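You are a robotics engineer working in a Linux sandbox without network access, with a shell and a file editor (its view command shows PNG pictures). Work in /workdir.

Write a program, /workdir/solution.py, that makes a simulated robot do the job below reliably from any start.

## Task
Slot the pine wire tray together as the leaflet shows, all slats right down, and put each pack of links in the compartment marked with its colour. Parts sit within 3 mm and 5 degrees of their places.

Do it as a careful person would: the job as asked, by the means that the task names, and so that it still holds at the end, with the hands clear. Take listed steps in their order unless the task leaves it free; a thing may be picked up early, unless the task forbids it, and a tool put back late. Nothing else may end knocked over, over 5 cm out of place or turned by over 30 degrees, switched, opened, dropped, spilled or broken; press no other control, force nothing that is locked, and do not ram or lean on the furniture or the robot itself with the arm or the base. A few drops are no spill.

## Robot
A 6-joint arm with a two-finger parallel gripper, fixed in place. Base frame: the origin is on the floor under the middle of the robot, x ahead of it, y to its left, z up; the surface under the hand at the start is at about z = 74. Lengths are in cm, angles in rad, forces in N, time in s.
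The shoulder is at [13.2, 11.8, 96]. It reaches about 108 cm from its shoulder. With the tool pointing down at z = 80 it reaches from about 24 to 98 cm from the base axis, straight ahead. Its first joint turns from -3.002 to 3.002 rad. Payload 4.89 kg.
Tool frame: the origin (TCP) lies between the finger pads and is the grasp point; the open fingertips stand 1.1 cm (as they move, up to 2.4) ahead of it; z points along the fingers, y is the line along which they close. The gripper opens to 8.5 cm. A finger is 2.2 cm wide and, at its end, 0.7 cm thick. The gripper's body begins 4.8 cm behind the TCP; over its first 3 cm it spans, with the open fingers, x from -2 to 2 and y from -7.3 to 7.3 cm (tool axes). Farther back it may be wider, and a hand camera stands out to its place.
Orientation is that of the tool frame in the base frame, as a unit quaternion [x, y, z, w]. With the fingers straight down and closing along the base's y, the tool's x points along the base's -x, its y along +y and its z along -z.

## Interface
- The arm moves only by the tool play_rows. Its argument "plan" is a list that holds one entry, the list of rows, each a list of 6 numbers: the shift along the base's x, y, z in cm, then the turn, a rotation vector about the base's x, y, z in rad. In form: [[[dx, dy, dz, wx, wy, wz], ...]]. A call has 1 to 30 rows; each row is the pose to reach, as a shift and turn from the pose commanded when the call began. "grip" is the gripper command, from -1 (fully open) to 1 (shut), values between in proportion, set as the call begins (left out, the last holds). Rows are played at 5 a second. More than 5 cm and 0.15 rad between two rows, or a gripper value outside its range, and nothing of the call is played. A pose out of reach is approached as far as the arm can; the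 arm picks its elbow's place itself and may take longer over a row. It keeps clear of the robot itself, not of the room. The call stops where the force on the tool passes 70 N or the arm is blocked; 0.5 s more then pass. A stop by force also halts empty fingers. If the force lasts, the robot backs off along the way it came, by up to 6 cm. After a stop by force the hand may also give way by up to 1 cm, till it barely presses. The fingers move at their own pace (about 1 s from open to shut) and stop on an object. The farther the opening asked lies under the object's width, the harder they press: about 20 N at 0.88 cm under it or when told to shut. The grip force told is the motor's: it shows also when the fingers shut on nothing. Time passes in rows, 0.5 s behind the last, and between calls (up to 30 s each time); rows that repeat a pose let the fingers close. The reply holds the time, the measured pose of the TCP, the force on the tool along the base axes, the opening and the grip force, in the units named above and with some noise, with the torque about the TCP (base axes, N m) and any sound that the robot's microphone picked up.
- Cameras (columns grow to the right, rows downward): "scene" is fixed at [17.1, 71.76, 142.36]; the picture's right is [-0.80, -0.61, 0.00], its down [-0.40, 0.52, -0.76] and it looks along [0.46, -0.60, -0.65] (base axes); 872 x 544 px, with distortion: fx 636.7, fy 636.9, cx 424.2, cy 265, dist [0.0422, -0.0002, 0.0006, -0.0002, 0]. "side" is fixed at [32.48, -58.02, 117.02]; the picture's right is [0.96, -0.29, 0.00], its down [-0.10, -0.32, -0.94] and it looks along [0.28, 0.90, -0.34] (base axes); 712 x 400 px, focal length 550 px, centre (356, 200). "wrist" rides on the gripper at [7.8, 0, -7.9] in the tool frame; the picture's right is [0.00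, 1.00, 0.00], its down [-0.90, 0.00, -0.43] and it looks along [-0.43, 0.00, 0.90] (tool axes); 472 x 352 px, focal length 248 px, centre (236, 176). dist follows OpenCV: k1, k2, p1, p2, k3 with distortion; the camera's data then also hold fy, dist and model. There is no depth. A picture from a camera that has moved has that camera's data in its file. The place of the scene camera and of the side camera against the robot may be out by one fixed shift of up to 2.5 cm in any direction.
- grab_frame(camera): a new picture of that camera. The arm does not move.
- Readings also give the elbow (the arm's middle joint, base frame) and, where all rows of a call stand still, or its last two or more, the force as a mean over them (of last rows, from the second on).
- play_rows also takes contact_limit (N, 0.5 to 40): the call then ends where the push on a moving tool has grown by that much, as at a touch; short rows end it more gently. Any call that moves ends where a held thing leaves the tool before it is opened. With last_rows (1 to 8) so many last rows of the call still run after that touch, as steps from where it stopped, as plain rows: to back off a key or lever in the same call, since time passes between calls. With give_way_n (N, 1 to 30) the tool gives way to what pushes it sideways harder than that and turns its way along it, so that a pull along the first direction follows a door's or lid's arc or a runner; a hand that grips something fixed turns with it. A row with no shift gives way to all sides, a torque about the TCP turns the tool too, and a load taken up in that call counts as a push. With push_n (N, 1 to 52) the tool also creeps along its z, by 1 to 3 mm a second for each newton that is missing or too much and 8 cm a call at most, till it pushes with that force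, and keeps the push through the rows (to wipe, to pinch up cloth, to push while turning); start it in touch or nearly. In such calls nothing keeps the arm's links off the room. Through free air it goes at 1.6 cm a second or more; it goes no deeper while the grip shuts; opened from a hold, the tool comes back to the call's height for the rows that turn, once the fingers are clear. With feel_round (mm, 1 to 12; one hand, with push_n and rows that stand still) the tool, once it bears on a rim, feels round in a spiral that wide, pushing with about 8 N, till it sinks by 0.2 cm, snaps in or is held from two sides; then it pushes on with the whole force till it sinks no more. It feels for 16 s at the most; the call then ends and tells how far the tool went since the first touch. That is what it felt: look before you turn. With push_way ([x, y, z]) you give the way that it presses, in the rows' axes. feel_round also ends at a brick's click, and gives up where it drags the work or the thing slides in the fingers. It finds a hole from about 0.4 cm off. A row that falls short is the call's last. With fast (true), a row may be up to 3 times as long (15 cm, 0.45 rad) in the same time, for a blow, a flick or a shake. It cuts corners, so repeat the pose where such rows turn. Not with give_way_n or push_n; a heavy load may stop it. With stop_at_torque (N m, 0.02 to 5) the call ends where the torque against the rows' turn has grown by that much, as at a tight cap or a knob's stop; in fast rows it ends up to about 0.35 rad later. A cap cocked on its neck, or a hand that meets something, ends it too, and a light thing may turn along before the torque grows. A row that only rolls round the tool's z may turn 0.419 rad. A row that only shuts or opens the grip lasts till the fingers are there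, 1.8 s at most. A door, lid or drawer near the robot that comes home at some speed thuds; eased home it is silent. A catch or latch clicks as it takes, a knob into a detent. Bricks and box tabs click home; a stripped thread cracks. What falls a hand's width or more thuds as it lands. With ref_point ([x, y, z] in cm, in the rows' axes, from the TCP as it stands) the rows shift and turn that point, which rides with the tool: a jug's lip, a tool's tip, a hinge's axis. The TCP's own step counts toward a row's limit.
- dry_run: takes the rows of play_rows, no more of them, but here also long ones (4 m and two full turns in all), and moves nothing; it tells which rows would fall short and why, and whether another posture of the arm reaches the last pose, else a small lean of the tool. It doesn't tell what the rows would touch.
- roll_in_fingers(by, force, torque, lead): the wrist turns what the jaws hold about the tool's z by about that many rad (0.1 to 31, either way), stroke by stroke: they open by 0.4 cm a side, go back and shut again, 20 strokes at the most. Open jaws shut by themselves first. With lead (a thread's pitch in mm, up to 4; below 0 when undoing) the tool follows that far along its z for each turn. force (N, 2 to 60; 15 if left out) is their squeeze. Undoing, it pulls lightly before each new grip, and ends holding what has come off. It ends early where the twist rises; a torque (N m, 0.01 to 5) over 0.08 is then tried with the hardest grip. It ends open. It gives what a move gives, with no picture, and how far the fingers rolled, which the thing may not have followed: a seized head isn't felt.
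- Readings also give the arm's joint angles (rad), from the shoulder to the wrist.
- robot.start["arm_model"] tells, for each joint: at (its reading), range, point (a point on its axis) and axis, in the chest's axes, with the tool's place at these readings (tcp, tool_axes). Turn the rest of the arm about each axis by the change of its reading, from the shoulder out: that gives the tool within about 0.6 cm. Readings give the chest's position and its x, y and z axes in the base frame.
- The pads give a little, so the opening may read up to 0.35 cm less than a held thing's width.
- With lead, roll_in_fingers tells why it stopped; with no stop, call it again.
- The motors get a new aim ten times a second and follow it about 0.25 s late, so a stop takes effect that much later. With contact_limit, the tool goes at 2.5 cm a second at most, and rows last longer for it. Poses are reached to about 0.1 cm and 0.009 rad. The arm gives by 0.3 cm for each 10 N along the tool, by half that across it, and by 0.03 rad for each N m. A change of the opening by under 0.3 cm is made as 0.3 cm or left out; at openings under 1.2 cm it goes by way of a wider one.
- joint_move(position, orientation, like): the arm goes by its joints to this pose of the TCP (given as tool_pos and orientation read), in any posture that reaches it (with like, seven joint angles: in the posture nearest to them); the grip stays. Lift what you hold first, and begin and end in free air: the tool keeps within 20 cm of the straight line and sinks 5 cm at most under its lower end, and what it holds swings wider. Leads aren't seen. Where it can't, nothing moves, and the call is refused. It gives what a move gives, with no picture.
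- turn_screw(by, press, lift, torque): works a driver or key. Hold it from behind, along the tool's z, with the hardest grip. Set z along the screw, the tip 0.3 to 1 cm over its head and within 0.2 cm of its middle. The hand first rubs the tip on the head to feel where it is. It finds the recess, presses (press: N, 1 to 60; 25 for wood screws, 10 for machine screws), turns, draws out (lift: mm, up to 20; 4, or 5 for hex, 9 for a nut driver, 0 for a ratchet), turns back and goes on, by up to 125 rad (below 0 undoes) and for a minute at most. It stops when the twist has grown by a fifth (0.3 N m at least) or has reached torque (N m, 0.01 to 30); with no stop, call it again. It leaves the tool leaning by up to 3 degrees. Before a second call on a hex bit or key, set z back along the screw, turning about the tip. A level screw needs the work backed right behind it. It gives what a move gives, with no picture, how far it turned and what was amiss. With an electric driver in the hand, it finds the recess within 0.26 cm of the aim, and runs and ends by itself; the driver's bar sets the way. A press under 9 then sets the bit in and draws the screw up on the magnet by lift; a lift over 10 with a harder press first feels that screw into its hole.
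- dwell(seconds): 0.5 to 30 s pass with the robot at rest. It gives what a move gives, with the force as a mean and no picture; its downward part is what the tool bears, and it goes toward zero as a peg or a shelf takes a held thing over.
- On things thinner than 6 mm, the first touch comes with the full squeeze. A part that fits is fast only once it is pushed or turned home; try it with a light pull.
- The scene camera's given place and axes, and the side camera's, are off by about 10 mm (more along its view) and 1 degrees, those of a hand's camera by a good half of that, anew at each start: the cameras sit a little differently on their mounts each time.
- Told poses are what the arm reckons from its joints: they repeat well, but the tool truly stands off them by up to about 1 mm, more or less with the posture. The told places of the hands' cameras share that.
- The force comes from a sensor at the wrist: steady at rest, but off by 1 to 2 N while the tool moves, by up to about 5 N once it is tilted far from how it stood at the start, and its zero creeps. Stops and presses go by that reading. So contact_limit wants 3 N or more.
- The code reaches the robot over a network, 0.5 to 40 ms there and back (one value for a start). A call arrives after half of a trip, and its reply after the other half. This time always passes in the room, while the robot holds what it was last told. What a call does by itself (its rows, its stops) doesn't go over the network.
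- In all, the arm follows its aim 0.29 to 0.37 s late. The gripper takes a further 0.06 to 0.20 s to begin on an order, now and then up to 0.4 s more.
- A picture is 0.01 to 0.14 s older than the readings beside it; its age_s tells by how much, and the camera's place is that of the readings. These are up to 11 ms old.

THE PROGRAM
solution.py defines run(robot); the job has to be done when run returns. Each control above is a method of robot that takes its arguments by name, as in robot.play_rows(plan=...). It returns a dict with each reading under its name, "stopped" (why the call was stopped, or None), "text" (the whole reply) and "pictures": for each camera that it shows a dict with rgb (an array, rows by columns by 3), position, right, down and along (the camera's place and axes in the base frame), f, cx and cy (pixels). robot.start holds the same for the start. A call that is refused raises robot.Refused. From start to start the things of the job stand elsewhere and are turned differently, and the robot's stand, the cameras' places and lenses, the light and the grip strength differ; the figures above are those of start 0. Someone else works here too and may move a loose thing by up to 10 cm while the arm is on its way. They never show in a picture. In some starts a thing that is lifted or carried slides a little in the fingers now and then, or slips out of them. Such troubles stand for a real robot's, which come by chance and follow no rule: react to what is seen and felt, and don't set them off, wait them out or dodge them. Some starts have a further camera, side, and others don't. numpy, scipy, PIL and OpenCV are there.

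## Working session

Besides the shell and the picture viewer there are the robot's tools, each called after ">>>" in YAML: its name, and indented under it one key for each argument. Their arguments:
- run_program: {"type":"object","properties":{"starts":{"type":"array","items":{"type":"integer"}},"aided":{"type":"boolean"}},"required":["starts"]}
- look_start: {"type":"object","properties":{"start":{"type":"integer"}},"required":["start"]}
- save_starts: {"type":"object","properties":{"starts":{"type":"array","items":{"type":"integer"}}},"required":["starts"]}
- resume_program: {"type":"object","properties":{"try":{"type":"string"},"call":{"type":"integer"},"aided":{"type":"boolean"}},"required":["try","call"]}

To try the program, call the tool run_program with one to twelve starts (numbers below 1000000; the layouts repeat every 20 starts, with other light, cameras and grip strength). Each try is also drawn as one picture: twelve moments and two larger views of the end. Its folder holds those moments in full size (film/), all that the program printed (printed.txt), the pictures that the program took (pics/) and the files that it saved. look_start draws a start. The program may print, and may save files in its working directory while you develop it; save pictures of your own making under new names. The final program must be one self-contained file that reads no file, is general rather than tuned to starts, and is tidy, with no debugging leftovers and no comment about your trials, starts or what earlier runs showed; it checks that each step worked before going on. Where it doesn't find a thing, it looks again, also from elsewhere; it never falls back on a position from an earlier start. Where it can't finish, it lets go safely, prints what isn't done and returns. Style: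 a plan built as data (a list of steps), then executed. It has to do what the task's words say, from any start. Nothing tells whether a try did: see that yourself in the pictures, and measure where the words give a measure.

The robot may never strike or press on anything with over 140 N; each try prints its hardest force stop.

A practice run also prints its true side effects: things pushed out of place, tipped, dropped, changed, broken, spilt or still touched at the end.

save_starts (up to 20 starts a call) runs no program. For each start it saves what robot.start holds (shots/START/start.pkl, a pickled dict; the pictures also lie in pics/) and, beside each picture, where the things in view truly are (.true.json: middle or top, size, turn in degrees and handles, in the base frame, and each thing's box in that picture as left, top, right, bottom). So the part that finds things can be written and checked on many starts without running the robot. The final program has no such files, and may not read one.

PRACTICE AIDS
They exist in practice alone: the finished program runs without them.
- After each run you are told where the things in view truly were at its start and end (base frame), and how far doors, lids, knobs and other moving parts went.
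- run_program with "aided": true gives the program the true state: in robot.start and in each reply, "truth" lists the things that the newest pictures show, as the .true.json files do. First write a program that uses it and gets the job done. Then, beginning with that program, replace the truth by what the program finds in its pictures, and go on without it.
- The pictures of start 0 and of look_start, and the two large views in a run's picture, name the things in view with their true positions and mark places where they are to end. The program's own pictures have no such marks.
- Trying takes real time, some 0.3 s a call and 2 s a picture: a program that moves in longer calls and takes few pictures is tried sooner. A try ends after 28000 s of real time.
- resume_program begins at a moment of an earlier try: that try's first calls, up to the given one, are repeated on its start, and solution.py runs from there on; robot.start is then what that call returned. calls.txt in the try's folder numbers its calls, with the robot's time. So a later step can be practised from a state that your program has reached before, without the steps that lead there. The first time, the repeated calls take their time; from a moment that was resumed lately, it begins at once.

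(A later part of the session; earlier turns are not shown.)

```bash
cd /workdir; sed -n 1,420p src/g_job.py
```

```text
# ---------------------------------------------------------------------------------- the work

# hand: its pose on the thing as that lies; held: the thing's pose in the hand once it is shut;
# width: the thing's size between the pads; opening: that of the open fingers; rest: the thing's pose
# over a point of the board when it is put down there; risk: counts as strain.
Grasp = namedtuple('Grasp', 'size hand held width opening rest risk', defaults=[0])
# A grasp as chosen for a thing: how awkward it is, the hand's pose, and the seat as it is then turned.
Choice = namedtuple('Choice', 'strain grasp hand seat')
LEANS = np.array([0, -5, 5, -10, 10, -15, 15, -20, 20]) * DEG
TWISTS = np.array([0, -10, 10, -20, 20, -30, 30]) * DEG
EASY, TIGHT = 0.15, 0.6                 # the most strain of a good grasp, and of one still worth trying
GRIP_DEPTH = 3.3                        # how far the fingertips reach down a slat's faces
LOOSE = 2.95                            # the opening that lets a pack go in a compartment
SCOOP_STRETCH = 0.54                    # folded more, the arm meets itself when the hand leans back to scoop
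INSET = 0.75                            # from the board's edge to the middle of a slat laid out over it


def face_grasp(kind, along, opening, depth=GRIP_DEPTH, lean=0.0, twist=0.0):
    """A grasp of a slat by its faces.  Closing the fingers turns the slat by twist."""
    pinch = pose(along, 0, kind.size[2] / 2 - 0.9)
    hand = pose(z=GRIP_DEPTH - depth, pitch=lean)
    return Grasp(kind.size, pinch @ pose(roll=twist) @ hand, inv(pinch @ hand), SLAT_THICKNESS, opening,
                 pose(z=kind.size[2] / 2), 0.4 * abs(twist) + 0.9 * abs(lean))


def edge_grasp(kind, along, gap, depth, roll, twist):
    """A grasp by its long edges of a slat that lies on one of its faces."""
    width = kind.size[2] * np.cos(twist) + SLAT_THICKNESS * abs(np.sin(twist))
    hand = pose(along, roll=roll + twist) @ pose(z=tip_depth(width) - depth - kind.size[2] / 2 * abs(np.sin(twist)))
    return Grasp(kind.size, hand, inv(hand), width, width + gap, pose(z=SLAT_THICKNESS / 2, roll=-roll),
                 0.2 - 0.4 * depth + 0.4 * abs(twist))


def slotting_grasps(kind):
    """Grasps of a standing slat, the handiest first.

    Leaning the hand adds reach; it must bring the fingertips no nearer to the middle notch or to a holder.
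    """
    return [face_grasp(kind, along - 2.5 * abs(lean), 1.8, GRIP_DEPTH - 0.7 * abs(lean), lean)
            for lean in LEANS for along in kind.grips]


def stray_grasps(kind):
    """Grasps of a slat that stands, leans or lies, all along it."""
    places = sorted(np.linspace(-1, 1, 9) * (kind.size[0] / 2 - 1.3), key=abs)
    return ([face_grasp(kind, along, opening, depth, twist=twist)
             for twist, depth, opening, along in product(TWISTS, (GRIP_DEPTH, 1.8), (3.0, 2.0), places)]
            + [edge_grasp(kind, along, gap, depth, roll * DEG, twist)
               for twist, depth, gap, along, roll in product(TWISTS[:5], (0.25, 0), (1.4, 0.7), places, (-90, 90))])


def pack_seat(dot):
    return pose(*dot, PACK_HEIGHT / 2, 90 * DEG)


def pack_grasp(hand, width, opening):
    return Grasp(PACK, hand, inv(hand), width, opening, pose(z=PACK_HEIGHT / 2))


def pack_side_grasps():
    """Grasps of a lying pack, no deeper than the walls of a compartment let the fingers go."""
    return [pack_grasp(pose(along, pitch=lean) @ pose(z=2.05), PACK_WIDTH, opening)
            for lean, along, opening in product(LEANS[:7], (0, -0.8, 0.8), (3.6, 3.1))]


def pack_end_grasps():
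    return [pack_grasp(pose(z=tip_depth(PACK_LENGTH) + tips, yaw=90 * DEG), PACK_LENGTH, opening)
            for tips in (-0.6, 0.1, 0.5) for opening in (7.0, 6.4)]


def pack_straddles():
    """Ways to get the fingers astride a pack in a compartment."""
    return [pack_grasp(pose(along, pitch=lean) @ pose(z=2.9), PACK_WIDTH, 2.8)
            for lean, along in product(LEANS[:7], (0, -0.8, 0.8))]


def pack_presses():
    """Ways to set the shut fingertips on top of a pack."""
    return [pack_grasp(pose(along, aside, PACK_HEIGHT / 2 + tip_depth(0), yaw * DEG), 0, 0)
            for aside, along, yaw in product((0, -0.4, 0.4), (0, -0.8, 0.8), (90, 0))]


def upended_grasps():
    """Grasps of a pack that stands on end; it is put down leaning, so that it lies down."""
    return [pack_grasp(pose(z=PACK_LENGTH / 2 + tip_depth(PACK_WIDTH) - depth, yaw=yaw), 2.5, opening)
            ._replace(size=UPENDED_PACK, rest=pose(z=PACK_LENGTH / 2, pitch=40 * DEG) @ pose(yaw=-yaw))
            for depth in (1.5, 0.6) for opening in (4.4, 3.6) for yaw in np.arange(0, 180, 30) * DEG]


class Handler:
    """Takes things up, carries them and puts them down."""

    def __init__(self, robot):
        self.arm = Arm(robot)
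        self.bench = Bench(robot, self.arm)
        self.load = None                # the grasp of what the hand holds
        self.fumbles = []               # poses of the hand at which taking a thing has failed

    def strain(self, hand, opening, solids, wanted):
        """0 for a pose of the hand that is in easy reach and clear by wanted cm; else how bad it is."""
        if not self.arm.can_take(hand):
            return np.inf
        points = carried(hand, hand_points(opening))
        room = np.min([solid.distance(points) for solid in solids], 0)
        overreach = max(self.arm.stretch(raised(hand, 5)) - MOST_STRETCH, 0)
        return max(wanted - room.min(), 0) + 0.1 * (room < -0.1).sum() + 20 * overreach

    def choose_grasp(self, where, grasps, seat=None):
        """The best way to take a thing, and then to put it on a seat in the tray, either way round."""
        solids = [solid for solid in self.bench.ground() + self.bench.things() if solid.pose is not where]
        tray, choices = self.bench.tray_solids(), []
        for rank, grasp in enumerate(grasps):
            for hand in (where @ grasp.hand, where @ HALF_TURN @ grasp.hand):
                taking = (self.strain(hand, grasp.opening, solids, 0.25) + grasp.risk + 0.05 * rank / len(grasps)
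                          + 0.2 * sum(norm(hand - fumble) < 0.7 for fumble in self.fumbles))
                for goal in [None] if seat is None else [seat, seat @ HALF_TURN]:
                    end = hand if goal is None else self.bench.tray @ goal @ inv(grasp.held)
                    putting = 0 if goal is None else self.strain(raised(end, 1), grasp.opening, tray, 0.1)
                    turning = abs(coords(hand)[3]) + abs(coords(end)[3] - coords(hand)[3])
                    choices.append(Choice(taking + putting + 0.0005 * turning, grasp, hand, goal))
        return min(choices, key=lambda choice: choice.strain)

    def approach(self, choice):
        if choice.strain > TIGHT:
            raise Setback('there is no room for the fingers')
        near = choice.hand @ pose(z=4.5)
        self.bench.travel(near, grip=grip_for(choice.grasp.opening))
        self.arm.move(near, pace=2.0, rest=2)

    def reach_in(self, choice, deeper):
        """Go in over a thing as far as there is room; the grasp as the hand then stands."""
        arm, grasp = self.arm, choice.grasp
        swing = tip_depth(grasp.width) - tip_depth(grasp.opening)
        arm.move(choice.hand @ pose(z=0.7), pace=1.0, contact_limit=6)
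        arm.touch(choice.hand @ pose(z=-swing - deeper), 4)
        if swing > 0.15:
            arm.move(arm.aim @ pose(z=swing))
        along, _, back = carried(inv(choice.hand), arm.hand[:3, 3])
        return grasp._replace(held=pose(-along, 0, -back) @ grasp.held)

    def pick(self, choice, deeper=0.0):
        """Close the fingers on a thing and lift it a little."""
        self.fumbles.append(choice.hand)
        self.close_on(self.reach_in(choice, deeper))
        self.fumbles.pop()
        self.arm.move(raised(self.arm.aim, 3), pace=1.0)

    def close_on(self, grasp, slack=0.45):
        self.arm.grip(0)
        if not -slack < self.arm.opening - grasp.width < max(0.25, 0.1 * grasp.width):
            self.release(grasp.opening)
            raise Setback('the fingers did not close on it as they should')
        self.load = grasp._replace(opening=min(grasp.opening, grasp.width + 1.2))

    @property
    def holding(self):
        return self.load is not None and self.arm.opening > self.load.width / 2

    def check_hold(self):
        if not self.holding:
            raise Setback('it slipped out of the fingers')

    def carry_over(self, place):
        """Carry the load gently till it hangs over a place; the hand's pose that would put it there.

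        It goes high enough to clear everything even if it slides down to the fingertips.
        """
        held, size = self.load.held, self.load.size
        hand = place @ inv(held)
        depths = np.array([at[2, 3] - carried(at @ held, corners(size))[:, 2] for at in (self.arm.aim, hand)])
        self.bench.travel(hand, max(depths.max(), tip_depth(0) + np.ptp(depths[1]) - 1.2), pace=0.8)
        self.check_hold()
        return hand

    def release(self, opening):
        """Open the fingers and draw them up off what they held."""
        self.arm.grip(opening)
        self.load = None
        self.arm.move(self.arm.aim @ pose(z=4.5), pace=1.5)

    def free_place(self):
        """The nearest patch of the board with room for the load and the hand; best end on to the table's edge."""
        grasp, board, things = self.load, self.bench.board, self.bench.things()
        body = np.concatenate([solid_points(grasp.size, 1), carried(inv(grasp.held), hand_points(grasp.opening)[::7])])
        places = []
        for x, y, yaw in product(spread(-12, 12, 2), spread(-33, 33, 1), np.arange(4) * 90 * DEG):
            place = board @ pose(x, y, yaw=yaw) @ grasp.rest
            hand = place @ inv(grasp.held)
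            on_board = box(board, (*BOARD[:2], 20)).distance(carried(place, corners(grasp.size))).max() < -1
            if on_board and self.arm.can_take(hand) and self.arm.stretch(raised(hand, 5)) < MOST_STRETCH:
                room = min(2.5, clearance(carried(place, body), things),
                           clearance(place[:3, 3], things) - grasp.size[1] / 2 - 1.2)
                places.append((room - 0.01 * norm((hand - self.arm.aim)[:2, 3]) - 0.3 * abs(np.sin(yaw)), place))
        return max(places, key=lambda option: option[0])[1]

    def set_down(self, place=None):
        """Put the load down by touch, on a free patch unless a place is given; the place."""
        place = self.free_place() if place is None else place
        hand = self.carry_over(place)
        self.arm.move(raised(hand, 2.5), pace=1.5, contact_limit=6)
        self.arm.lower(3.5, 6)
        self.release(self.load.opening)
        return place

    def set_down_here(self):
        self.arm.lower(self.arm.aim[2, 3] - self.bench.board[2, 3], 5, pace=0.5)
        self.release(self.load.opening)

    def recover(self):
        """Get back to an empty hand above everything."""
        for let_go in (self.set_down, self.set_down_here):
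            if self.holding:
                with suppress(Setback):
                    let_go()
        self.load = None
        with suppress(Setback):
            self.bench.rise()


class Job(Handler):
    """The steps of the plan.  Each one checks its result and raises Setback if it is not right."""

    def __init__(self, robot):
        super().__init__(robot)
        self.slotting = False           # whether a slat was last felt on its way into its slot

    def feel_height(self, depth, force):
        """Lower the shut fingers till they push with a force, and lift them again; the tips' height."""
        start = self.arm.aim
        self.arm.lower(depth, force)
        height = carried(self.arm.hand, hand_points(0))[:, 2].min()
        self.arm.move(start)
        return height

    def find_kit(self):
        bench = self.bench
        bench.find_plate()
        over = pose(*bench.tray[:3, 3]) @ pose(-3.8, 0, tip_depth(0) + 3)
        bench.travel(over, grip=grip_for(0))
        self.arm.move(over, contact_limit=6)
        height = self.feel_height(5, 4)
        if height < bench.tray[2, 3] - 1.8:
            raise Setback('the floor plate was not felt where it was seen')
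        bench.tray = at_height(bench.tray, height)
        bench.calibrate_camera()
        bench.survey()

    def scoop_hands(self, kind, edge):
        """The hand's poses that raise a slat which lies with its top edge out over an edge of the board.

        The edge's frame has y pointing outward.  The slat rests on the outer finger and turns about
        its bottom edge; from half way up the hand turns with it and slips down over it.
        """
        height, tilts = kind.size[2], np.linspace(0, 83, 22)
        rolls = np.interp(tilts, (45, 83), (-45, 0)) * DEG
        depths = np.interp(tilts, (0, 20, 60, 83), (0.55, 0.9, 1.3, GRIP_DEPTH))
        return [edge @ pose(0, height * (np.cos(tilt) - 0.5) - INSET, height * np.sin(tilt), roll=roll)
                @ pose(0, -1.1, tip_depth(2.2) - depth) for tilt, roll, depth in zip(tilts * DEG, rolls, depths)]

    def lay_over_edge(self, kind):
        """Lay a slat held by its edges so that its top edge juts out from the board; that edge's frame."""
        bench, grasp = self.bench, self.load
        edges = ([pose(-BOARD[0] / 2, y, yaw=90 * DEG) for y in spread(-30, 30, 2)]
                 + [pose(x, BOARD[1] / 2) for x in spread(-12, 2, 2)])
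        flat = pose(0, -INSET, SLAT_THICKNESS / 2, roll=-90 * DEG)
        flat = flat if grasp.held[2, 1] < 0 else flat @ HALF_TURN
        body, things = solid_points(kind.size, 0.5), bench.things()

        def awkward(edge):
            hands = self.scoop_hands(kind, edge)
            return (max(1 - clearance(carried(edge @ flat, body), things), 0)
                    + self.strain(edge @ flat @ inv(grasp.held), grasp.opening, things, 0.5)
                    + sum(self.strain(hand, 2.2, things, 0.5) for hand in (hands[0], hands[-1]))
                    + np.interp(self.arm.stretch(hands[0]), (SCOOP_STRETCH - 0.01, SCOOP_STRETCH, 1), (100, 0, 0.05))
                    + 0.2 * sum(norm(hands[0] - fumble) < 5 for fumble in self.fumbles))

        edge = min((bench.board @ edge for edge in edges), key=awkward)
        return edge, self.set_down(edge @ flat)

    def scoop(self, kind, edge):
        """Get a finger under the jutting top edge of a flat slat, tilt it up and leave it standing."""
        arm, hands = self.arm, self.scoop_hands(kind, edge)
        outside = edge @ pose(0, 2, 0.6) @ inv(edge) @ hands[0]
        self.fumbles.append(hands[0])
        self.bench.travel(outside, grip=grip_for(2.2))
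        arm.move(outside, pace=1.0, contact_limit=6)
        arm.move(raised(outside, -0.6), pace=0.3, contact_limit=6)
        arm.move(hands[0], pace=0.3, contact_limit=6)
        arm.play(hands, contact_limit=12)
        self.close_on(face_grasp(kind, 0, 1.8))
        self.fumbles.pop()
        arm.move(raised(hands[-1], 1), pace=0.5)
        self.set_down_here()

    def shove(self, kind, where):
        """Push a slat that the fingers cannot get round some way along its length."""
        bench, things = self.bench, self.bench.things()
        level, body = pose(*coords(where)[:4]), carried(where, solid_points(kind.size, 0.5))
        ways = []
        for turn, spin in product((0, np.pi), np.arange(4) * 90 * DEG):
            hands = [level @ pose(yaw=turn) @ pose(ahead - kind.size[0] / 2, 0, tip_depth(0) - 0.1, spin)
                     for ahead in (-2, 0.5, 3)]
            shift = (hands[-1] - hands[0])[:3, 3]
            ways.append((sum(self.strain(hand, 0, things, 0.2) for hand in hands)
                         - min(clearance(body + shift, things), 0)
                         + 0.002 * norm((where - bench.board)[:3, 3] + shift), hands))
        strain, (behind, _, ahead) = min(ways, key=lambda way: way[0])
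        if strain > 3 * TIGHT:
            raise Setback(f'there is no room to get at the {kind.name}')
        bench.travel(behind, grip=grip_for(0))
        self.arm.move(raised(behind, self.arm.touch(behind, 4, pace=0.4) + 0.1))
        self.arm.touch(at_height(ahead, self.arm.aim[2, 3]), 5, pace=0.4)
        self.arm.touch(at_height(behind, self.arm.aim[2, 3]), 5, pace=0.5)

    def stand_up(self, slat):
        """Bring a stray slat one step nearer to standing free on the board, and look at the result."""
        bench, kind = self.bench, slat.kind
        where = bench.locate_stray(slat)
        choice = self.choose_grasp(where, stray_grasps(kind))
        if choice.strain > TIGHT:
            self.shove(kind, where)
        else:
            self.approach(choice)
            self.pick(choice, deeper=0.4)
            if choice.grasp.width == SLAT_THICKNESS:
                self.set_down()
            else:
                edge, place = self.lay_over_edge(kind)
                off = coords(inv(place) @ bench.locate_stray(Slat(kind, place)))
                if abs(off[2]) < 0.5 and abs(off[4:]).max() < 10 * DEG:
                    self.scoop(kind, edge @ pose(0, off[2]))
        bench.survey()

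    def take_slat(self, kind, seat):
        """Pick a slat up; its seat as it is now turned.  Strays are stood up when in the way or needed."""
        bench, grasps = self.bench, slotting_grasps(kind)
        for _ in range(6):
            in_the_way = [slat for slat in bench.strays if bench.lies_across_tray(slat)]
            loose = sorted((slat for slat in bench.standing if slat.kind == kind),
                           key=lambda slat: norm((slat.pose - bench.tray)[:2, 3]))
            ready = next((slat for slat in loose if self.choose_grasp(slat.pose, grasps).strain < 2 * EASY), None)
            if ready and not in_the_way:
                choice = self.choose_grasp(bench.locate_standing(ready), grasps, seat)
                self.approach(choice)
                self.pick(choice)
                return choice.seat
            unready = in_the_way + [slat for slat in bench.strays if slat.kind == kind] + bench.strays + loose
            if not unready:
                break
            self.stand_up(unready[0])
        raise Setback(f'no {kind.name} was found standing free')

    def over_seat(self, seat):
        """Look at the tray under the load; the hand's pose that puts the load on a seat."""
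        self.check_hold()
        view = self.bench.snap()
        view.blockers.append(box(self.arm.hand @ self.load.held, self.load.size).grown(0.2))
        self.bench.track_tray([view])
        return self.bench.tray @ seat @ inv(self.load.held)

    def gauge_slat(self, kind, seat):
        """Touch the held slat down beside its slot, which tells how deep it hangs in the fingers."""
        beside = raised(self.over_seat(pose(-1, -1) @ seat), kind.travel)
        self.arm.move(raised(beside, 3), pace=1.5, contact_limit=6)
        slid = self.arm.lower(3.8, 6, pace=0.3) - beside[2, 3]
        self.load = self.load._replace(held=inv(beside) @ raised(beside @ self.load.held, -slid))
        self.arm.move(raised(self.arm.aim, 0.5))
        if slid > kind.most_slide:
            raise Setback(f'the {kind.name} has slid in the fingers')

    def insert_slat(self, kind, seat):
        """Fetch a slat, feel it down into its slot and let go of it."""
        arm, bench = self.arm, self.bench
        turned_seat = self.take_slat(kind, seat)
        self.carry_over(bench.tray @ pose(-1, -1) @ turned_seat)
        self.gauge_slat(kind, turned_seat)
        home = self.over_seat(turned_seat)
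        self.slotting = True
        arm.move(raised(home, kind.travel + 0.4), pace=1.0, rest=2)
        proud = arm.touch(raised(home, -0.3), 8, pace=0.3) - 0.3
        for reach, axis in product((0.2, 0.35, 0.5), (1, 0)):
            if proud > 0.1 + 0.1 * kind.travel and self.holding:
                arm.wiggle(reach * (bench.tray @ seat)[:3, axis], 4)
                proud = arm.touch(raised(home, -0.3), 8, pace=0.3) - 0.3
        self.check_hold()
        if proud > 0.3 * kind.travel:
            raise Setback(f'the {kind.name} did not go into its slot')
        self.release(1.6)

    def press_home(self, seat, along):
        """Press with shut fingers at a place along a seat; whether a slat is there and right down."""
        arm, bench = self.arm, self.bench
        top = at_height(bench.tray @ seat @ pose(along), bench.tray[2, 3] + WALL_HEIGHT)
        hands = [top @ pose(z=1, yaw=turn, pitch=lean) @ pose(z=tip_depth(0)) for lean in LEANS for turn in (0, np.pi)]
        over = min(hands, key=lambda hand: self.strain(hand, 0, bench.ground(), 0) + 0.001 * norm(hand - arm.aim))
        bench.travel(over, grip=grip_for(0))
        depth = arm.touch(over, 4, pace=0.5) + 2.5
        self.slotting = False
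        return any(-0.25 < self.feel_height(depth, force) - top[2, 3] < 0.15 for force in (15, 30))

    def slot_slat(self, kind, seat):
        dropped_in = self.slotting and self.press_home(seat, -kind.press)
        if not dropped_in:
            self.insert_slat(kind, seat)
            self.press_slat(kind, seat, -kind.press)
        self.bench.seated.append(Slat(kind, seat))
        if dropped_in:
            self.bench.survey()

    def press_slat(self, kind, seat, along):
        if not self.press_home(seat, along):
            raise Setback(f'the {kind.name} is not right down')

    def pack_in_place(self, colour, seat, most_off):
        """Look straight into a compartment: whether its pack lies on its dot."""
        bench = self.bench
        view, = bench.look_at(bench.tray @ seat, 11, [(7, 0)])
        bench.track_tray([view])
        where, agreeing = fit_pack([view], colour, bench.tray @ seat, LYING, bench.tray_solids())
        if agreeing < 0.4:
```

```bash
cd /workdir; sed -n 420,640p src/g_job.py; cat src/z_devtail.py
```

```text
        if agreeing < 0.4:
            return False
        bench.packs[colour] = where
        off = coords(inv(bench.tray @ seat) @ where)
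        return norm(off[:2]) < most_off and abs(off[3]) < 4 * DEG

    def lay_down(self):
        """Take a pack that stands on end, if one still does, and lay it on the board."""
        if self.bench.upended:
            choice = self.choose_grasp(self.bench.upended.pop(), upended_grasps())
            self.approach(choice)
            self.pick(choice)
            self.set_down()
            self.bench.survey()

    def drag_pack(self, where, shift):
        """Press lightly on a pack that the fingers cannot get round and draw it along; where it then is."""
        arm, choice = self.arm, self.choose_grasp(where, pack_presses())
        self.approach(choice)
        self.reach_in(choice, deeper=0.3)
        arm.play(arm.line(shift @ arm.aim, 0.15, 2), push_n=3, push_way=DOWN)
        arm.aim = at_height(arm.aim, arm.hand[2, 3])
        arm.move(raised(arm.aim, 4.5), pace=1.0)
        return shift @ where

    def way_out(self, where):
        """The short shift that gives a pack most room, but not out towards the table's edge."""
        bench, body = self.bench, carried(where, solid_points(PACK, 1))
        things, board = bench.things(), box(bench.board, (*BOARD[:2], 20)).grown(-1.5)
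        shifts = [2.5 * np.array([np.cos(a), np.sin(a), 0]) for a in np.arange(0, 360, 30) * DEG]
        inward = [shift for shift in shifts
                  if board.distance(where[:3, 3] + shift) < max(board.distance(where[:3, 3]), 0) + 0.3]
        return pose(*max(inward, key=lambda shift: sum(clearance(body + k * shift, things) for k in (0.3, 0.6, 1))))

    def grip_in_tray(self, choice, shift):
        """Nudge a pack to the middle of its compartment, where alone the fingers get deep enough, and grip it."""
        arm = self.arm
        self.approach(choice)
        grasp = self.reach_in(choice, deeper=0.8)
        height = arm.hand[2, 3]
        arm.move(raised(shift @ arm.aim, 0.1), pace=0.15, contact_limit=6)
        arm.settle(shift @ choice.hand)
        deeper = height - arm.lower(0.6, 4, pace=0.08)
        self.close_on(grasp._replace(held=raised(grasp.held, deeper)), slack=0.13)

    def slide_home(self, seat):
        """Slide the held pack onto the dot under it, and only then turn it."""
        arm, held = self.arm, self.load.held
        home = at_height(self.bench.tray @ seat @ inv(held), arm.aim[2, 3] + 0.15)
        arm.play(arm.line(pose(*((home - arm.aim) @ held)[:3, 3]) @ arm.aim, 0.3, 1), contact_limit=10)
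        arm.play(arm.line(home, 1.0, 2), contact_limit=10)
        arm.settle(home)
        arm.lower(0.25, 4, pace=0.1)

    def put_in(self, seat):
        """Lower the held pack into a compartment till it touches the floor."""
        arm = self.arm
        self.carry_over(self.bench.tray @ seat)
        home = self.over_seat(seat)
        arm.move(raised(home, WALL_HEIGHT + 0.8), pace=1.0)
        if arm.touch(raised(home, 0.5), 4, pace=0.4) > 0.5:
            raise Setback('the pack did not go into its compartment')
        arm.settle(home)
        arm.lower(0.7, 4, pace=0.15)

    def shift_pack(self, where, seat):
        """Bring a pack that lies in some compartment to its seat, or else off the wall; where it then is."""
        bench = self.bench
        dot = min(map(pack_seat, DOTS), key=lambda dot: norm((bench.tray @ dot - where)[:2, 3]))
        shift = pose(*where[:3, 1] * (inv(where) @ bench.tray @ dot)[1, 3])
        choice = self.choose_grasp(where, pack_straddles(), dot)
        if choice.strain > EASY and norm(shift[:3, 3]) > 0.4:
            return self.drag_pack(where, shift)
        self.grip_in_tray(choice, shift)
        if np.allclose(dot, seat):
            self.slide_home(choice.seat)
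        else:
            self.arm.move(raised(self.arm.aim, 3), pace=1.0)
            self.put_in(seat @ inv(dot) @ choice.seat)
        self.release(LOOSE)
        return bench.tray @ seat

    def draw_in(self):
        """Bring a lifted pack in from the table's edge, low down, and turn it so that it cannot roll there."""
        arm, board, held = self.arm, self.bench.board, self.load.held
        x, y, _, yaw = coords(inv(board) @ arm.aim @ held)[:4]
        if x > -12.5 and abs(np.sin(yaw)) < 0.3:
            return
        ends = [board @ pose(-10.5, y, 1.5 * PACK_HEIGHT + 0.9, turn) @ inv(held) for turn in (0, np.pi)]
        end = min(filter(arm.can_take, ends), key=lambda hand: abs(coords(hand)[3] - coords(arm.aim)[3]))
        arm.move(at_height(arm.aim, max(arm.aim[2, 3], end[2, 3])), pace=1.0)
        body = np.concatenate([carried(held, solid_points(PACK, 0.7)), hand_points(self.load.width)[::3]])
        swept = np.concatenate([carried(hand, body) for hand in arm.line(end, 1.0, 0)])
        if clearance(swept, self.bench.things()) > 0.2:
            arm.move(end, pace=1.0)

    def fetch_pack(self, colour, where, seat):
        """Bring a pack to its seat, or else to a handier place; where it then is."""
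        bench, flat = self.bench, self.bench.lies_flat(where)
        choice = self.choose_grasp(where, pack_side_grasps(), seat if flat else None)
        if choice.strain > EASY:
            choice = self.choose_grasp(where, pack_end_grasps() + pack_side_grasps())
        if choice.strain > TIGHT:
            return self.drag_pack(where, self.way_out(where))
        self.approach(choice)
        now, agreeing = fit_pack([bench.snap()], colour, where, LYING, bench.tray_solids())
        doubts = sum(norm((fumble - where)[:2, 3]) < 1.5 for fumble in self.fumbles) + (not flat)
        if agreeing < 0.15 or norm((now - where)[:3, 3]) > 0.4 * (1 + doubts):
            self.fumbles.append(choice.hand)
            raise Setback(f'the {colour} pack has moved')
        self.pick(choice)
        self.draw_in()
        if choice.seat is None or self.arm.opening < PACK_WIDTH - 0.15:
            return self.set_down()
        self.carry_over(pose(*(bench.tray @ seat)[:3, 3], coords(self.arm.aim @ self.load.held)[3]))
        self.put_in(choice.seat)
        self.release(LOOSE)
        return bench.tray @ seat

    def stock_pack(self, seat):
        bench, colour = self.bench, self.bench.colour_at(seat)
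        for _ in range(len(bench.upended)):
            self.lay_down()
        for _ in range(5):
            where = bench.locate_pack(colour)
            where = self.shift_pack(where, seat) if bench.in_tray(where) else self.fetch_pack(colour, where, seat)
            bench.packs[colour] = where
            if np.allclose(where, bench.tray @ seat) and self.pack_in_place(colour, seat, 0.2):
                return
        raise Setback(f'the {colour} pack does not lie on its dot')

    def check_pack(self, seat):
        if not self.pack_in_place(self.bench.colour_at(seat), seat, 0.26):
            self.stock_pack(seat)

    def stand_clear(self):
        x, y, z = self.bench.tray[:3, 3]
        self.bench.travel(pose(x - 15, y, z + 24), grip=grip_for(FULLY_OPEN))


# ---------------------------------------------------------------------------------- the plan

# A step is essential if the later ones make no sense without it.
Step = namedtuple('Step', 'what action arguments essential')
ATTEMPTS = 8


def build_plan():
    """The leaflet's order: long slats, end slats, inner slats and packs; then a last look at each pack."""
    long_seats = {name: pose(x, 0, WALL_HEIGHT - LONG.size[2] / 2, 90 * DEG)
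                  for name, x in (('far', 7.6), ('middle', 0.0), ('near', -7.6))}
    short_seats = {f'{side} {name}': pose(0, sign * y, WALL_HEIGHT - SHORT.size[2] / 2)
                   for name, y in (('end', 11.4), ('inner', 3.8)) for side, sign in (('left', 1), ('right', -1))}
    pack_seats = {f'{row} {column}': pack_seat((x, y))
                  for row, x in (('far', 3.8), ('near', -3.8))
                  for column, y in (('left', 7.6), ('middle', 0.0), ('right', -7.6))}
    return [Step('find the kit', Job.find_kit, (), True),
            *(Step(f'slot in the {name} {kind.name}', Job.slot_slat, (kind, seat), True)
              for kind, seats in ((LONG, long_seats), (SHORT, short_seats)) for name, seat in seats.items()),
            *(Step(f'press the {name} short slat right down', Job.press_slat, (SHORT, seat, SHORT.press), False)
              for name, seat in short_seats.items()),
            *(Step(f'put its pack in the {name} compartment', action, (seat,), False)
              for action in (Job.stock_pack, Job.check_pack) for name, seat in pack_seats.items()),
            Step('stand clear', Job.stand_clear, (), False)]


def carry_out(job, step):
    """Try a step till it works, looking the bench over after each setback; whether it did."""
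    for attempt in range(ATTEMPTS):
        try:
            if attempt and job.bench.holders:
                job.bench.survey()
            step.action(job, *step.arguments)
            return True
        except Setback as setback:
            print(f'{step.what}: {setback}')
            job.recover()
    return False


def run(robot):
    job, plan = Job(robot), build_plan()
    done = {step.what: False for step in plan}
    for step in plan:
        done[step.what] = carry_out(job, step)
        if step.essential and not done[step.what]:
            break
    if all(done.values()):
        print('The tray is slotted together and stocked.')
    else:
        print('Not done:', '; '.join(what for what in done if not done[what]))


# ======================= development logging only
import pickle as _pk, time as _time, traceback as _tb, sys as _sys
_LOG=[]; _S={'tag':'','last':None,'truth':None,'job':None}
def _p(*a):
    with open('out.txt','a') as f: print(*a,file=f)
def _f(x):
    if isinstance(x,np.ndarray) and x.shape==(4,4):
        c=coords(x); c[3:]/=DEG; return '<'+' '.join(f'{v:.2f}' for v in c[:3])+'|'+' '.join(f'{v:.1f}' for v in c[3:])+'>'
    if isinstance(x,SlatKind): return x.name
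    if isinstance(x,(float,np.floating)): return f'{x:.2f}'
    if isinstance(x,(tuple,list)): return '('+' '.join(map(_f,x))+')' if len(x)<9 else '(..)'
    if isinstance(x,dict): return '{'+' '.join(f'{k}:{_f(v)}' for k,v in x.items())+'}'
    if isinstance(x,(str,int,bool,np.bool_)) or x is None: return str(x)
    return '_'
class _Robot:
    def __init__(s,r): s.r=r; s.start=r.start; s.Refused=r.Refused; _S['last']=r.start; s.n=0
    def __getattr__(s,k): return getattr(s.r,k)
    def play_rows(s,**k):
        o=s.r.play_rows(**k); _S['last']=o; s.n+=1
        _p(f"      #{s.n} t={o['t']} {_f(hand_pose(o))} F{o['contact_force']} M{o['moment']} w{o['grip_width']}",{a[:4]:round(b,2) for a,b in k.items() if a not in ('plan','push_way')},('STOP '+o['stopped'][16:45] if o['stopped'] else ''),*[l for l in o['text'].split('\n') if 'sound' in l or 'hear' in l])
        return o
    def grab_frame(s,camera):
        o=s.r.grab_frame(camera=camera); s.n+=1
        _LOG.append(dict(o,tool=_S['last'],tag=_S['tag'],n=s.n)); _S['truth']=o.get('truth')
        t=''
        if o.get('truth'):
            H=hand_pose(_S['last']); c=[t for t in o['truth'] if 'slat' in t['name'] or 'pack' in t['name']]
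            if c:
                c=min(c,key=lambda t:norm(t['centre']-H[:3,3])); t=f"TRUTH {c['name']} {c['centre']} yaw {c['yaw']} tilt {c['tilt']} inhand {carried(inv(H),c['centre']).round(2)}"
        _p(f'      #{s.n} pic {len(_LOG)-1} {camera}',t)
        return {k:v for k,v in o.items() if k!='truth'}
def _wrap(fn,name,tag=False,args=True):
    def g(*a,**k):
        if tag: _S['tag']=name; _p('>>',name,*[_f(x) for x in a[1:]])
        try: r=fn(*a,**k)
        except Setback as e:
            if tag: _p('!!',name,e)
            raise
        if (r is not None or not tag) and not (name=='fit_edges' and _S['tag']=='survey' and r[1]<.7) and not (name=='fit_pack' and _S['tag'] in ('survey','find_stray')): _p('   =',name,*([_f(x) for x in a if isinstance(x,str)]),_f(r))
        if name=='survey': _p('   standing',[_f(s[1]) for s in a[0].standing],'\n   strays',[_f(s) for s in a[0].strays],'\n   packs',_f(a[0].packs))
        return r
    return g
for _n in ('spot_plate','calibrate','find_board','fit_edges','fit_pack','white_balance','read_dots'): globals()[_n]=_wrap(globals()[_n],_n)
for _c,_skip in ((Handler,('strain','check_hold','recover')),(Job,('pack_seat','scoop_hands')),(Bench,('missing','floor_height','strike_off','lies_across_tray','colour_at','tray_edges','woodwork','in_tray','at_rest','lies_flat','note_pack','measure_pack','ground','tray_solids','things','rise','travel','snap','look','look_round','note_slats','note_packs','look_at','wide_views','overview','track_tray'))):
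    for _n,_v in list(vars(_c).items()):
        if callable(_v) and _n[0]!='_' and _n not in _skip: setattr(_c,_n,_wrap(_v,_n,True))
_run=run
import builtins as _bi
_MSG=[]
def print(*a,**k):
    if 'file' in k: return _bi.print(*a,**k)
    s=' '.join(map(str,a)); _p('PRINT',s)
    s=s.replace('put its pack in the ','').replace(' compartment','').replace('slot in the ','').replace('a move was cut short (stopped in ','(')
    s=s if s.startswith(('Not done','Trace')) or 'Error' in s else s[:75]
    if s not in _MSG: _MSG.append(s); _bi.print(s)
def run(robot):
    t=_time.time()
    try: _run(_Robot(robot))
    except Exception: print(_tb.format_exc()[-1500:])
    finally:
        _pk.dump(_LOG,open('log.pkl','wb')); print('sim t',_S['last']['t'],'pics',len(_LOG),'real',round(_time.time()-t))
```

```bash
cd /workdir; cat src/f_bench.py
```

```text
# ------------------------------------------------------------------------ the bench, as seen

Slat = namedtuple('Slat', 'kind pose')


class Bench:
    """What is known of where everything stands, and the looking that keeps it true."""

    def __init__(self, robot, arm):
        self.robot, self.arm = robot, arm
        self.mount, self.gains = np.eye(4), 1.0
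        self.tray = pose(z=TABLE_HEIGHT + BOARD[2] + PLATE[2])
        self.board = None
        self.dots = {}
        self.holders = []               # the blocks that the slats came in, in the board's frame
        self.standing = []              # slats that stand upright on the board
        self.strays = []                # slats that have come to rest in any other way
        self.seated = []                # slats in the tray, in the tray's frame
        self.packs = {}
        self.upended = []               # packs that stand on end

    def ground(self):
        """The board and the table."""
        return [box(raised(self.board, -BOARD[2] / 2), BOARD), box(raised(self.board, -BOARD[2] - 5), (300, 300, 10))]

    def tray_solids(self):
        """The plate and then the seated slats."""
        plate = box(raised(self.tray, -PLATE[2] / 2), PLATE)
        return [plate] + [box(self.tray @ seat, kind.size) for kind, seat in self.seated]

    def woodwork(self):
        return (self.tray_solids() + [box(self.board @ holder, HOLDER) for holder in self.holders]
                + [box(where, kind.size) for kind, where in self.standing + self.strays])

    def things(self):
        return (self.woodwork() + [pack_solid(where) for where in self.packs.values()]
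                + [box(where, UPENDED_PACK) for where in self.upended])

    def missing(self, kind):
        return kind.count - sum(slat.kind == kind for slat in self.standing + self.strays + self.seated)

    def colour_at(self, seat):
        return min(self.dots, key=lambda colour: norm(self.dots[colour] - seat[:2, 3]))

    def in_tray(self, where):
        return box(raised(self.tray, WALL_HEIGHT / 2), (15.2, 22.8, WALL_HEIGHT + 1)).distance(where[:3, 3]) < 0

    def lies_across_tray(self, slat):
        return box(self.tray, (*PLATE[:2], 40)).distance(carried(slat.pose, solid_points(slat.kind.size, 1))).min() < 1

    def rise(self, hang=4.5):
        """Lift the hand till what hangs under its TCP clears everything; the height needed."""
        height = max(self.tray[2, 3] + WALL_HEIGHT, *(solid.top for solid in self.woodwork())) + hang + 1.5
        if self.arm.aim[2, 3] < height - 0.1:
            self.arm.move(self.arm.within_reach(at_height(self.arm.aim, height)), pace=2.0)
        return height

    def travel(self, hand, hang=4.5, **how):
        """Take the hand over everything to a pose, or to a safe height above it; never far tilted on the way."""
        height = max(hand[2, 3], self.rise(hang))
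        upright = [pose(*coords(end)[:4]) for end in (self.arm.aim, hand) if end[2, 2] < np.cos(25 * DEG)]
        for stop in upright + [hand]:
            self.arm.move(self.arm.within_reach(at_height(stop, height)), rest=2, **how)

    def snap(self):
        picture = self.robot.grab_frame(camera='wrist')['pictures']['wrist']
        return View(picture, self.mount, self.gains, hand_blockers(self.arm.hand, self.arm.opening))

    def look(self, hand):
        self.travel(hand, pace=4.0, grip=grip_for(FULLY_OPEN))
        return self.snap()

    def look_round(self, height, places):
        """Views with the hand at some places round the middle of the tray."""
        return [self.look(pose(*self.tray[:3, 3]) @ pose(*place, height)) for place in places]

    def look_at(self, where, height, places):
        """Views along a thing's length, with the hand over it and at places ahead and aside."""
        x, y, z, yaw = coords(where)[:4]
        rows = [[pose(x, y, z, yaw + turn) @ pose(*place, height) for place in places]
                for turn in (-np.pi, 0, np.pi) if abs(yaw + turn) < 110 * DEG]
        hands = min(rows, key=lambda row: max(map(self.arm.stretch, row)))
        farthest = max(hands, key=self.arm.stretch)
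        return [self.look(self.arm.within_reach(farthest) @ inv(farthest) @ hand) for hand in hands]

    def wide_views(self):
        """Views in which to seek the plate: the fixed cameras first, then from here and there."""
        for y in (None, 0, 30, -30, 55):
            if y is not None:
                yield self.look(pose(52, y, TABLE_HEIGHT + 38))
            for camera in self.robot.start['pictures']:
                if camera != 'wrist':
                    yield View(self.robot.grab_frame(camera=camera)['pictures'][camera])

    def find_plate(self):
        for view in self.wide_views():
            rough = spot_plate(view, (60, 0, self.tray[2, 3]), 70)
            if rough is not None:
                x, y, z = *rough[:2, 3], self.tray[2, 3]
                near = spot_plate(self.look(pose(x - 5, y, z + 24)), (x, y, z), 15)
                if near is not None:
                    self.tray = near
                    return
        raise Setback('the floor plate was not found')

    def calibrate_camera(self):
        middle = self.tray[:3, 3]
        views = [self.look(pose(*middle, yaw * DEG) @ pose(ahead, 0, height))
                 for yaw, ahead, height in ((0, 2, 12), (-90, 1, 19), (90, 2, 12), (90, 1, 20), (0, -3, 24))]
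        result = calibrate(views, self.tray)
        if result is None:
            raise Setback('the views of the floor plate do not agree')
        self.mount, self.tray = result
        views[-1].camera = views[-1].told @ self.mount
        self.gains = white_balance(views[-1], self.tray)
        self.dots = read_dots(views[-1], self.tray)

    def tray_edges(self):
        edges = [plate_edges()]
        for kind, seat in self.seated:
            top = slat_edges(kind)
            edges.append(np.stack([carried(seat, top[:, 0]), top[:, 1] @ seat[:3, :3].T], 1))
        return np.concatenate(edges)

    def track_tray(self, views):
        """Follow the tray, which lies loose on the board."""
        fits = [fit_edges(views, self.tray_edges(), self.tray, FLAT, reaches, self.things())
                for reaches in ((5, 2), (24, 12, 6, 3, 2))]
        where, agreeing = max(fits, key=lambda fit: fit[1])
        if agreeing < 0.35:
            raise Setback('the tray is not where it was')
        self.tray = where

    def survey(self):
        """Look the whole board over and note the tray, every loose slat and every pack."""
        self.rise(hang=12)
        views = self.look_round(24, ((4, 4), (-3, -4), (-6, -24), (-18, -17), (-18, 0), (-18, 17), (-6, 24)))
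        board = find_board(views, raised(self.tray, -PLATE[2]) if self.board is None else self.board)
        self.board = self.board if board is None else board
        if self.board is None:
            raise Setback('the board was not found')
        self.standing, self.strays, self.upended = [], [], []
        self.tray = seek_edges(views[:2], self.tray_edges(), self.tray)
        self.track_tray(views[:2])
        self.note_slats(views)
        self.note_packs(views)

    def note_slats(self, views):
        for kind in (LONG, SHORT):
            known = self.tray_solids() + [box(where, other.size).grown(0.8) for other, where in self.standing]
            found = find_standing_slats(views, kind, self.board[:3, 3], 42, known) if self.missing(kind) else []
            self.standing += [Slat(kind, where) for where in found[:self.missing(kind)]]
        self.holders = self.holders or [inv(self.board) @ where @ pose(along, 0, (HOLDER[2] - kind.size[2]) / 2)
                                        for kind, where in self.standing for along in kind.holders]
        for kind in (LONG, SHORT):
            for _ in range(self.missing(kind)):
                where = self.find_stray(views, kind, box(raised(self.board, 5), (BOARD[0], BOARD[1] + 10, 12)))
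                if where is not None:
                    self.strays.append(Slat(kind, where))

    def note_packs(self, views):
        measured, radius = 0, 42
        middle = carried(self.board, (BOARD[0] / 2 - radius, 0, PACK_HEIGHT / 2))
        for colour in self.dots:
            sightings = [spot_pack(view, colour, middle, radius) for view in views]
            ranked = np.argsort([-score for _, score in sightings])[:2]
            rough = sightings[ranked[0]][0]
            if rough is not None:
                measured += self.note_pack([views[k] for k in ranked], colour, rough, 8)
        if measured < len(self.dots) and len(self.seated) == LONG.count + SHORT.count:
            self.upended = list(islice(self.scan_for_upended(), 1))

    def scan_for_upended(self):
        """Pass low over the tray and what lies before it, and tell each pack seen standing on end."""
        for place in product((5, -1, 11, -7, -13, -19), (-15, -7.5, 0, 7.5, 15)):
            view, = self.look_round(14, [place])
            for top in self.tray_solids()[:1] + self.ground():
                where = spot_upended_pack(view, at_height(self.arm.hand, top.top)[:3, 3])
                if where is not None and self.floor_height(where[:3, 3]) == top.top:
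                    yield where

    def find_stray(self, views, kind, region):
        dots = [dot for colour, dot in self.dots.items() if colour != 'white']
        evidence = [stray_pine(view, self.board, self.tray, dots, self.woodwork()) for view in views]
        return SlatSearch(kind, views, evidence, self.ground() + self.woodwork(), region).best()

    def strike_off(self, slat):
        self.standing = [other for other in self.standing if other is not slat]
        self.strays = [other for other in self.strays if other is not slat]

    def locate_stray(self, slat):
        """Take a slat off the lists; its pose, any way up, from a closer look all round it."""
        self.strike_off(slat)
        kind, rough = slat
        views = self.look_at(rough, 20, ((-5, -9), (6, -9), (0, 0), (6, 9), (-5, 9)))
        where = self.find_stray(views, kind, box(rough, kind.size).grown(3))
        if where is None:
            raise Setback(f'the {kind.name} is not where it was')
        return where

    def locate_standing(self, slat):
        """Take a standing slat off the list; its exact pose, seen from straight in line with it."""
        self.strike_off(slat)
        kind, rough = slat
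        over = raised(rough if rough[0, 0] > 0 else rough @ HALF_TURN, 11)
        in_line = [over @ pose(ahead) for ahead in (0, -2, -4, -6, 2, 4)]
        view = self.look(min(in_line, key=lambda hand: max(self.arm.stretch(hand), MOST_STRETCH)))
        where, agreeing = fit_edges([view], slat_edges(kind), rough, FLAT, solids=self.things())
        if agreeing < 0.45:
            raise Setback(f'the {kind.name} is not where it was')
        return where

    def measure_pack(self, views, colour, rough, radius):
        """The pose of a pack near a place, or None; at rest on what is under it, unless it is clearly higher."""
        where = find_pack(views, colour, rough[:3, 3], radius, self.tray_solids())
        if where is not None and where[2, 3] < self.at_rest(where)[2, 3] + 0.18:
            where, _ = fit_pack(views, colour, self.at_rest(where), LYING, self.tray_solids())
        return where

    def floor_height(self, points):
        """The height of the plate, the board or the table, whichever lies under each point."""
        return np.max([solid.top * solid.lies_under(points) for solid in self.tray_solids()[:1] + self.ground()], 0)

    def at_rest(self, where):
        """The pose in which a pack rests at a place: flat, or propped on the edge of the board or the plate."""
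        x, y, _, yaw = coords(where)[:4]
        keel = [(along, 0, -PACK_HEIGHT / 2) for along in spread(-2.6, 2.6, 0.1)]
        rests = []
        for pitch in np.arange(-24, 25, 2) * DEG:
            under = carried(pose(x, y, 0, yaw, pitch), keel)
            rests.append(pose(x, y, max(self.floor_height(under) - under[:, 2]), yaw, pitch))
        return min(rests, key=lambda rest: rest[2, 3])

    def lies_flat(self, where):
        return where[2, 3] < self.floor_height(where[:3, 3]) + PACK_HEIGHT / 2 + 0.05

    def note_pack(self, views, colour, rough, radius):
        """Note a pack's pose; whether the views gave it exactly."""
        exact = self.measure_pack(views, colour, rough, radius)
        self.packs[colour] = rough if exact is None else exact
        return exact is not None

    def locate_pack(self, colour):
        """Take a pack off the list; its exact pose.  Its neighbours are measured with it."""
        if colour not in self.packs:
            raise Setback(f'the {colour} pack was not found')
        rough = self.packs.pop(colour)
        aside = 2.5 if self.in_tray(rough) else 5
        views = self.look_at(rough, 12, ((6, -aside), (6, aside)))
        if self.in_tray(rough):
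            self.track_tray(views)
        where = self.measure_pack(views, colour, rough, 12)
        if where is None or norm((where - rough)[:2, 3]) > 3.5:
            raise Setback(f'the {colour} pack is not where it was')
        for other, near in self.packs.items():
            if norm((near - where)[:2, 3]) < 10 and not self.in_tray(near):
                self.note_pack(views, other, near, 12)
        return where
```

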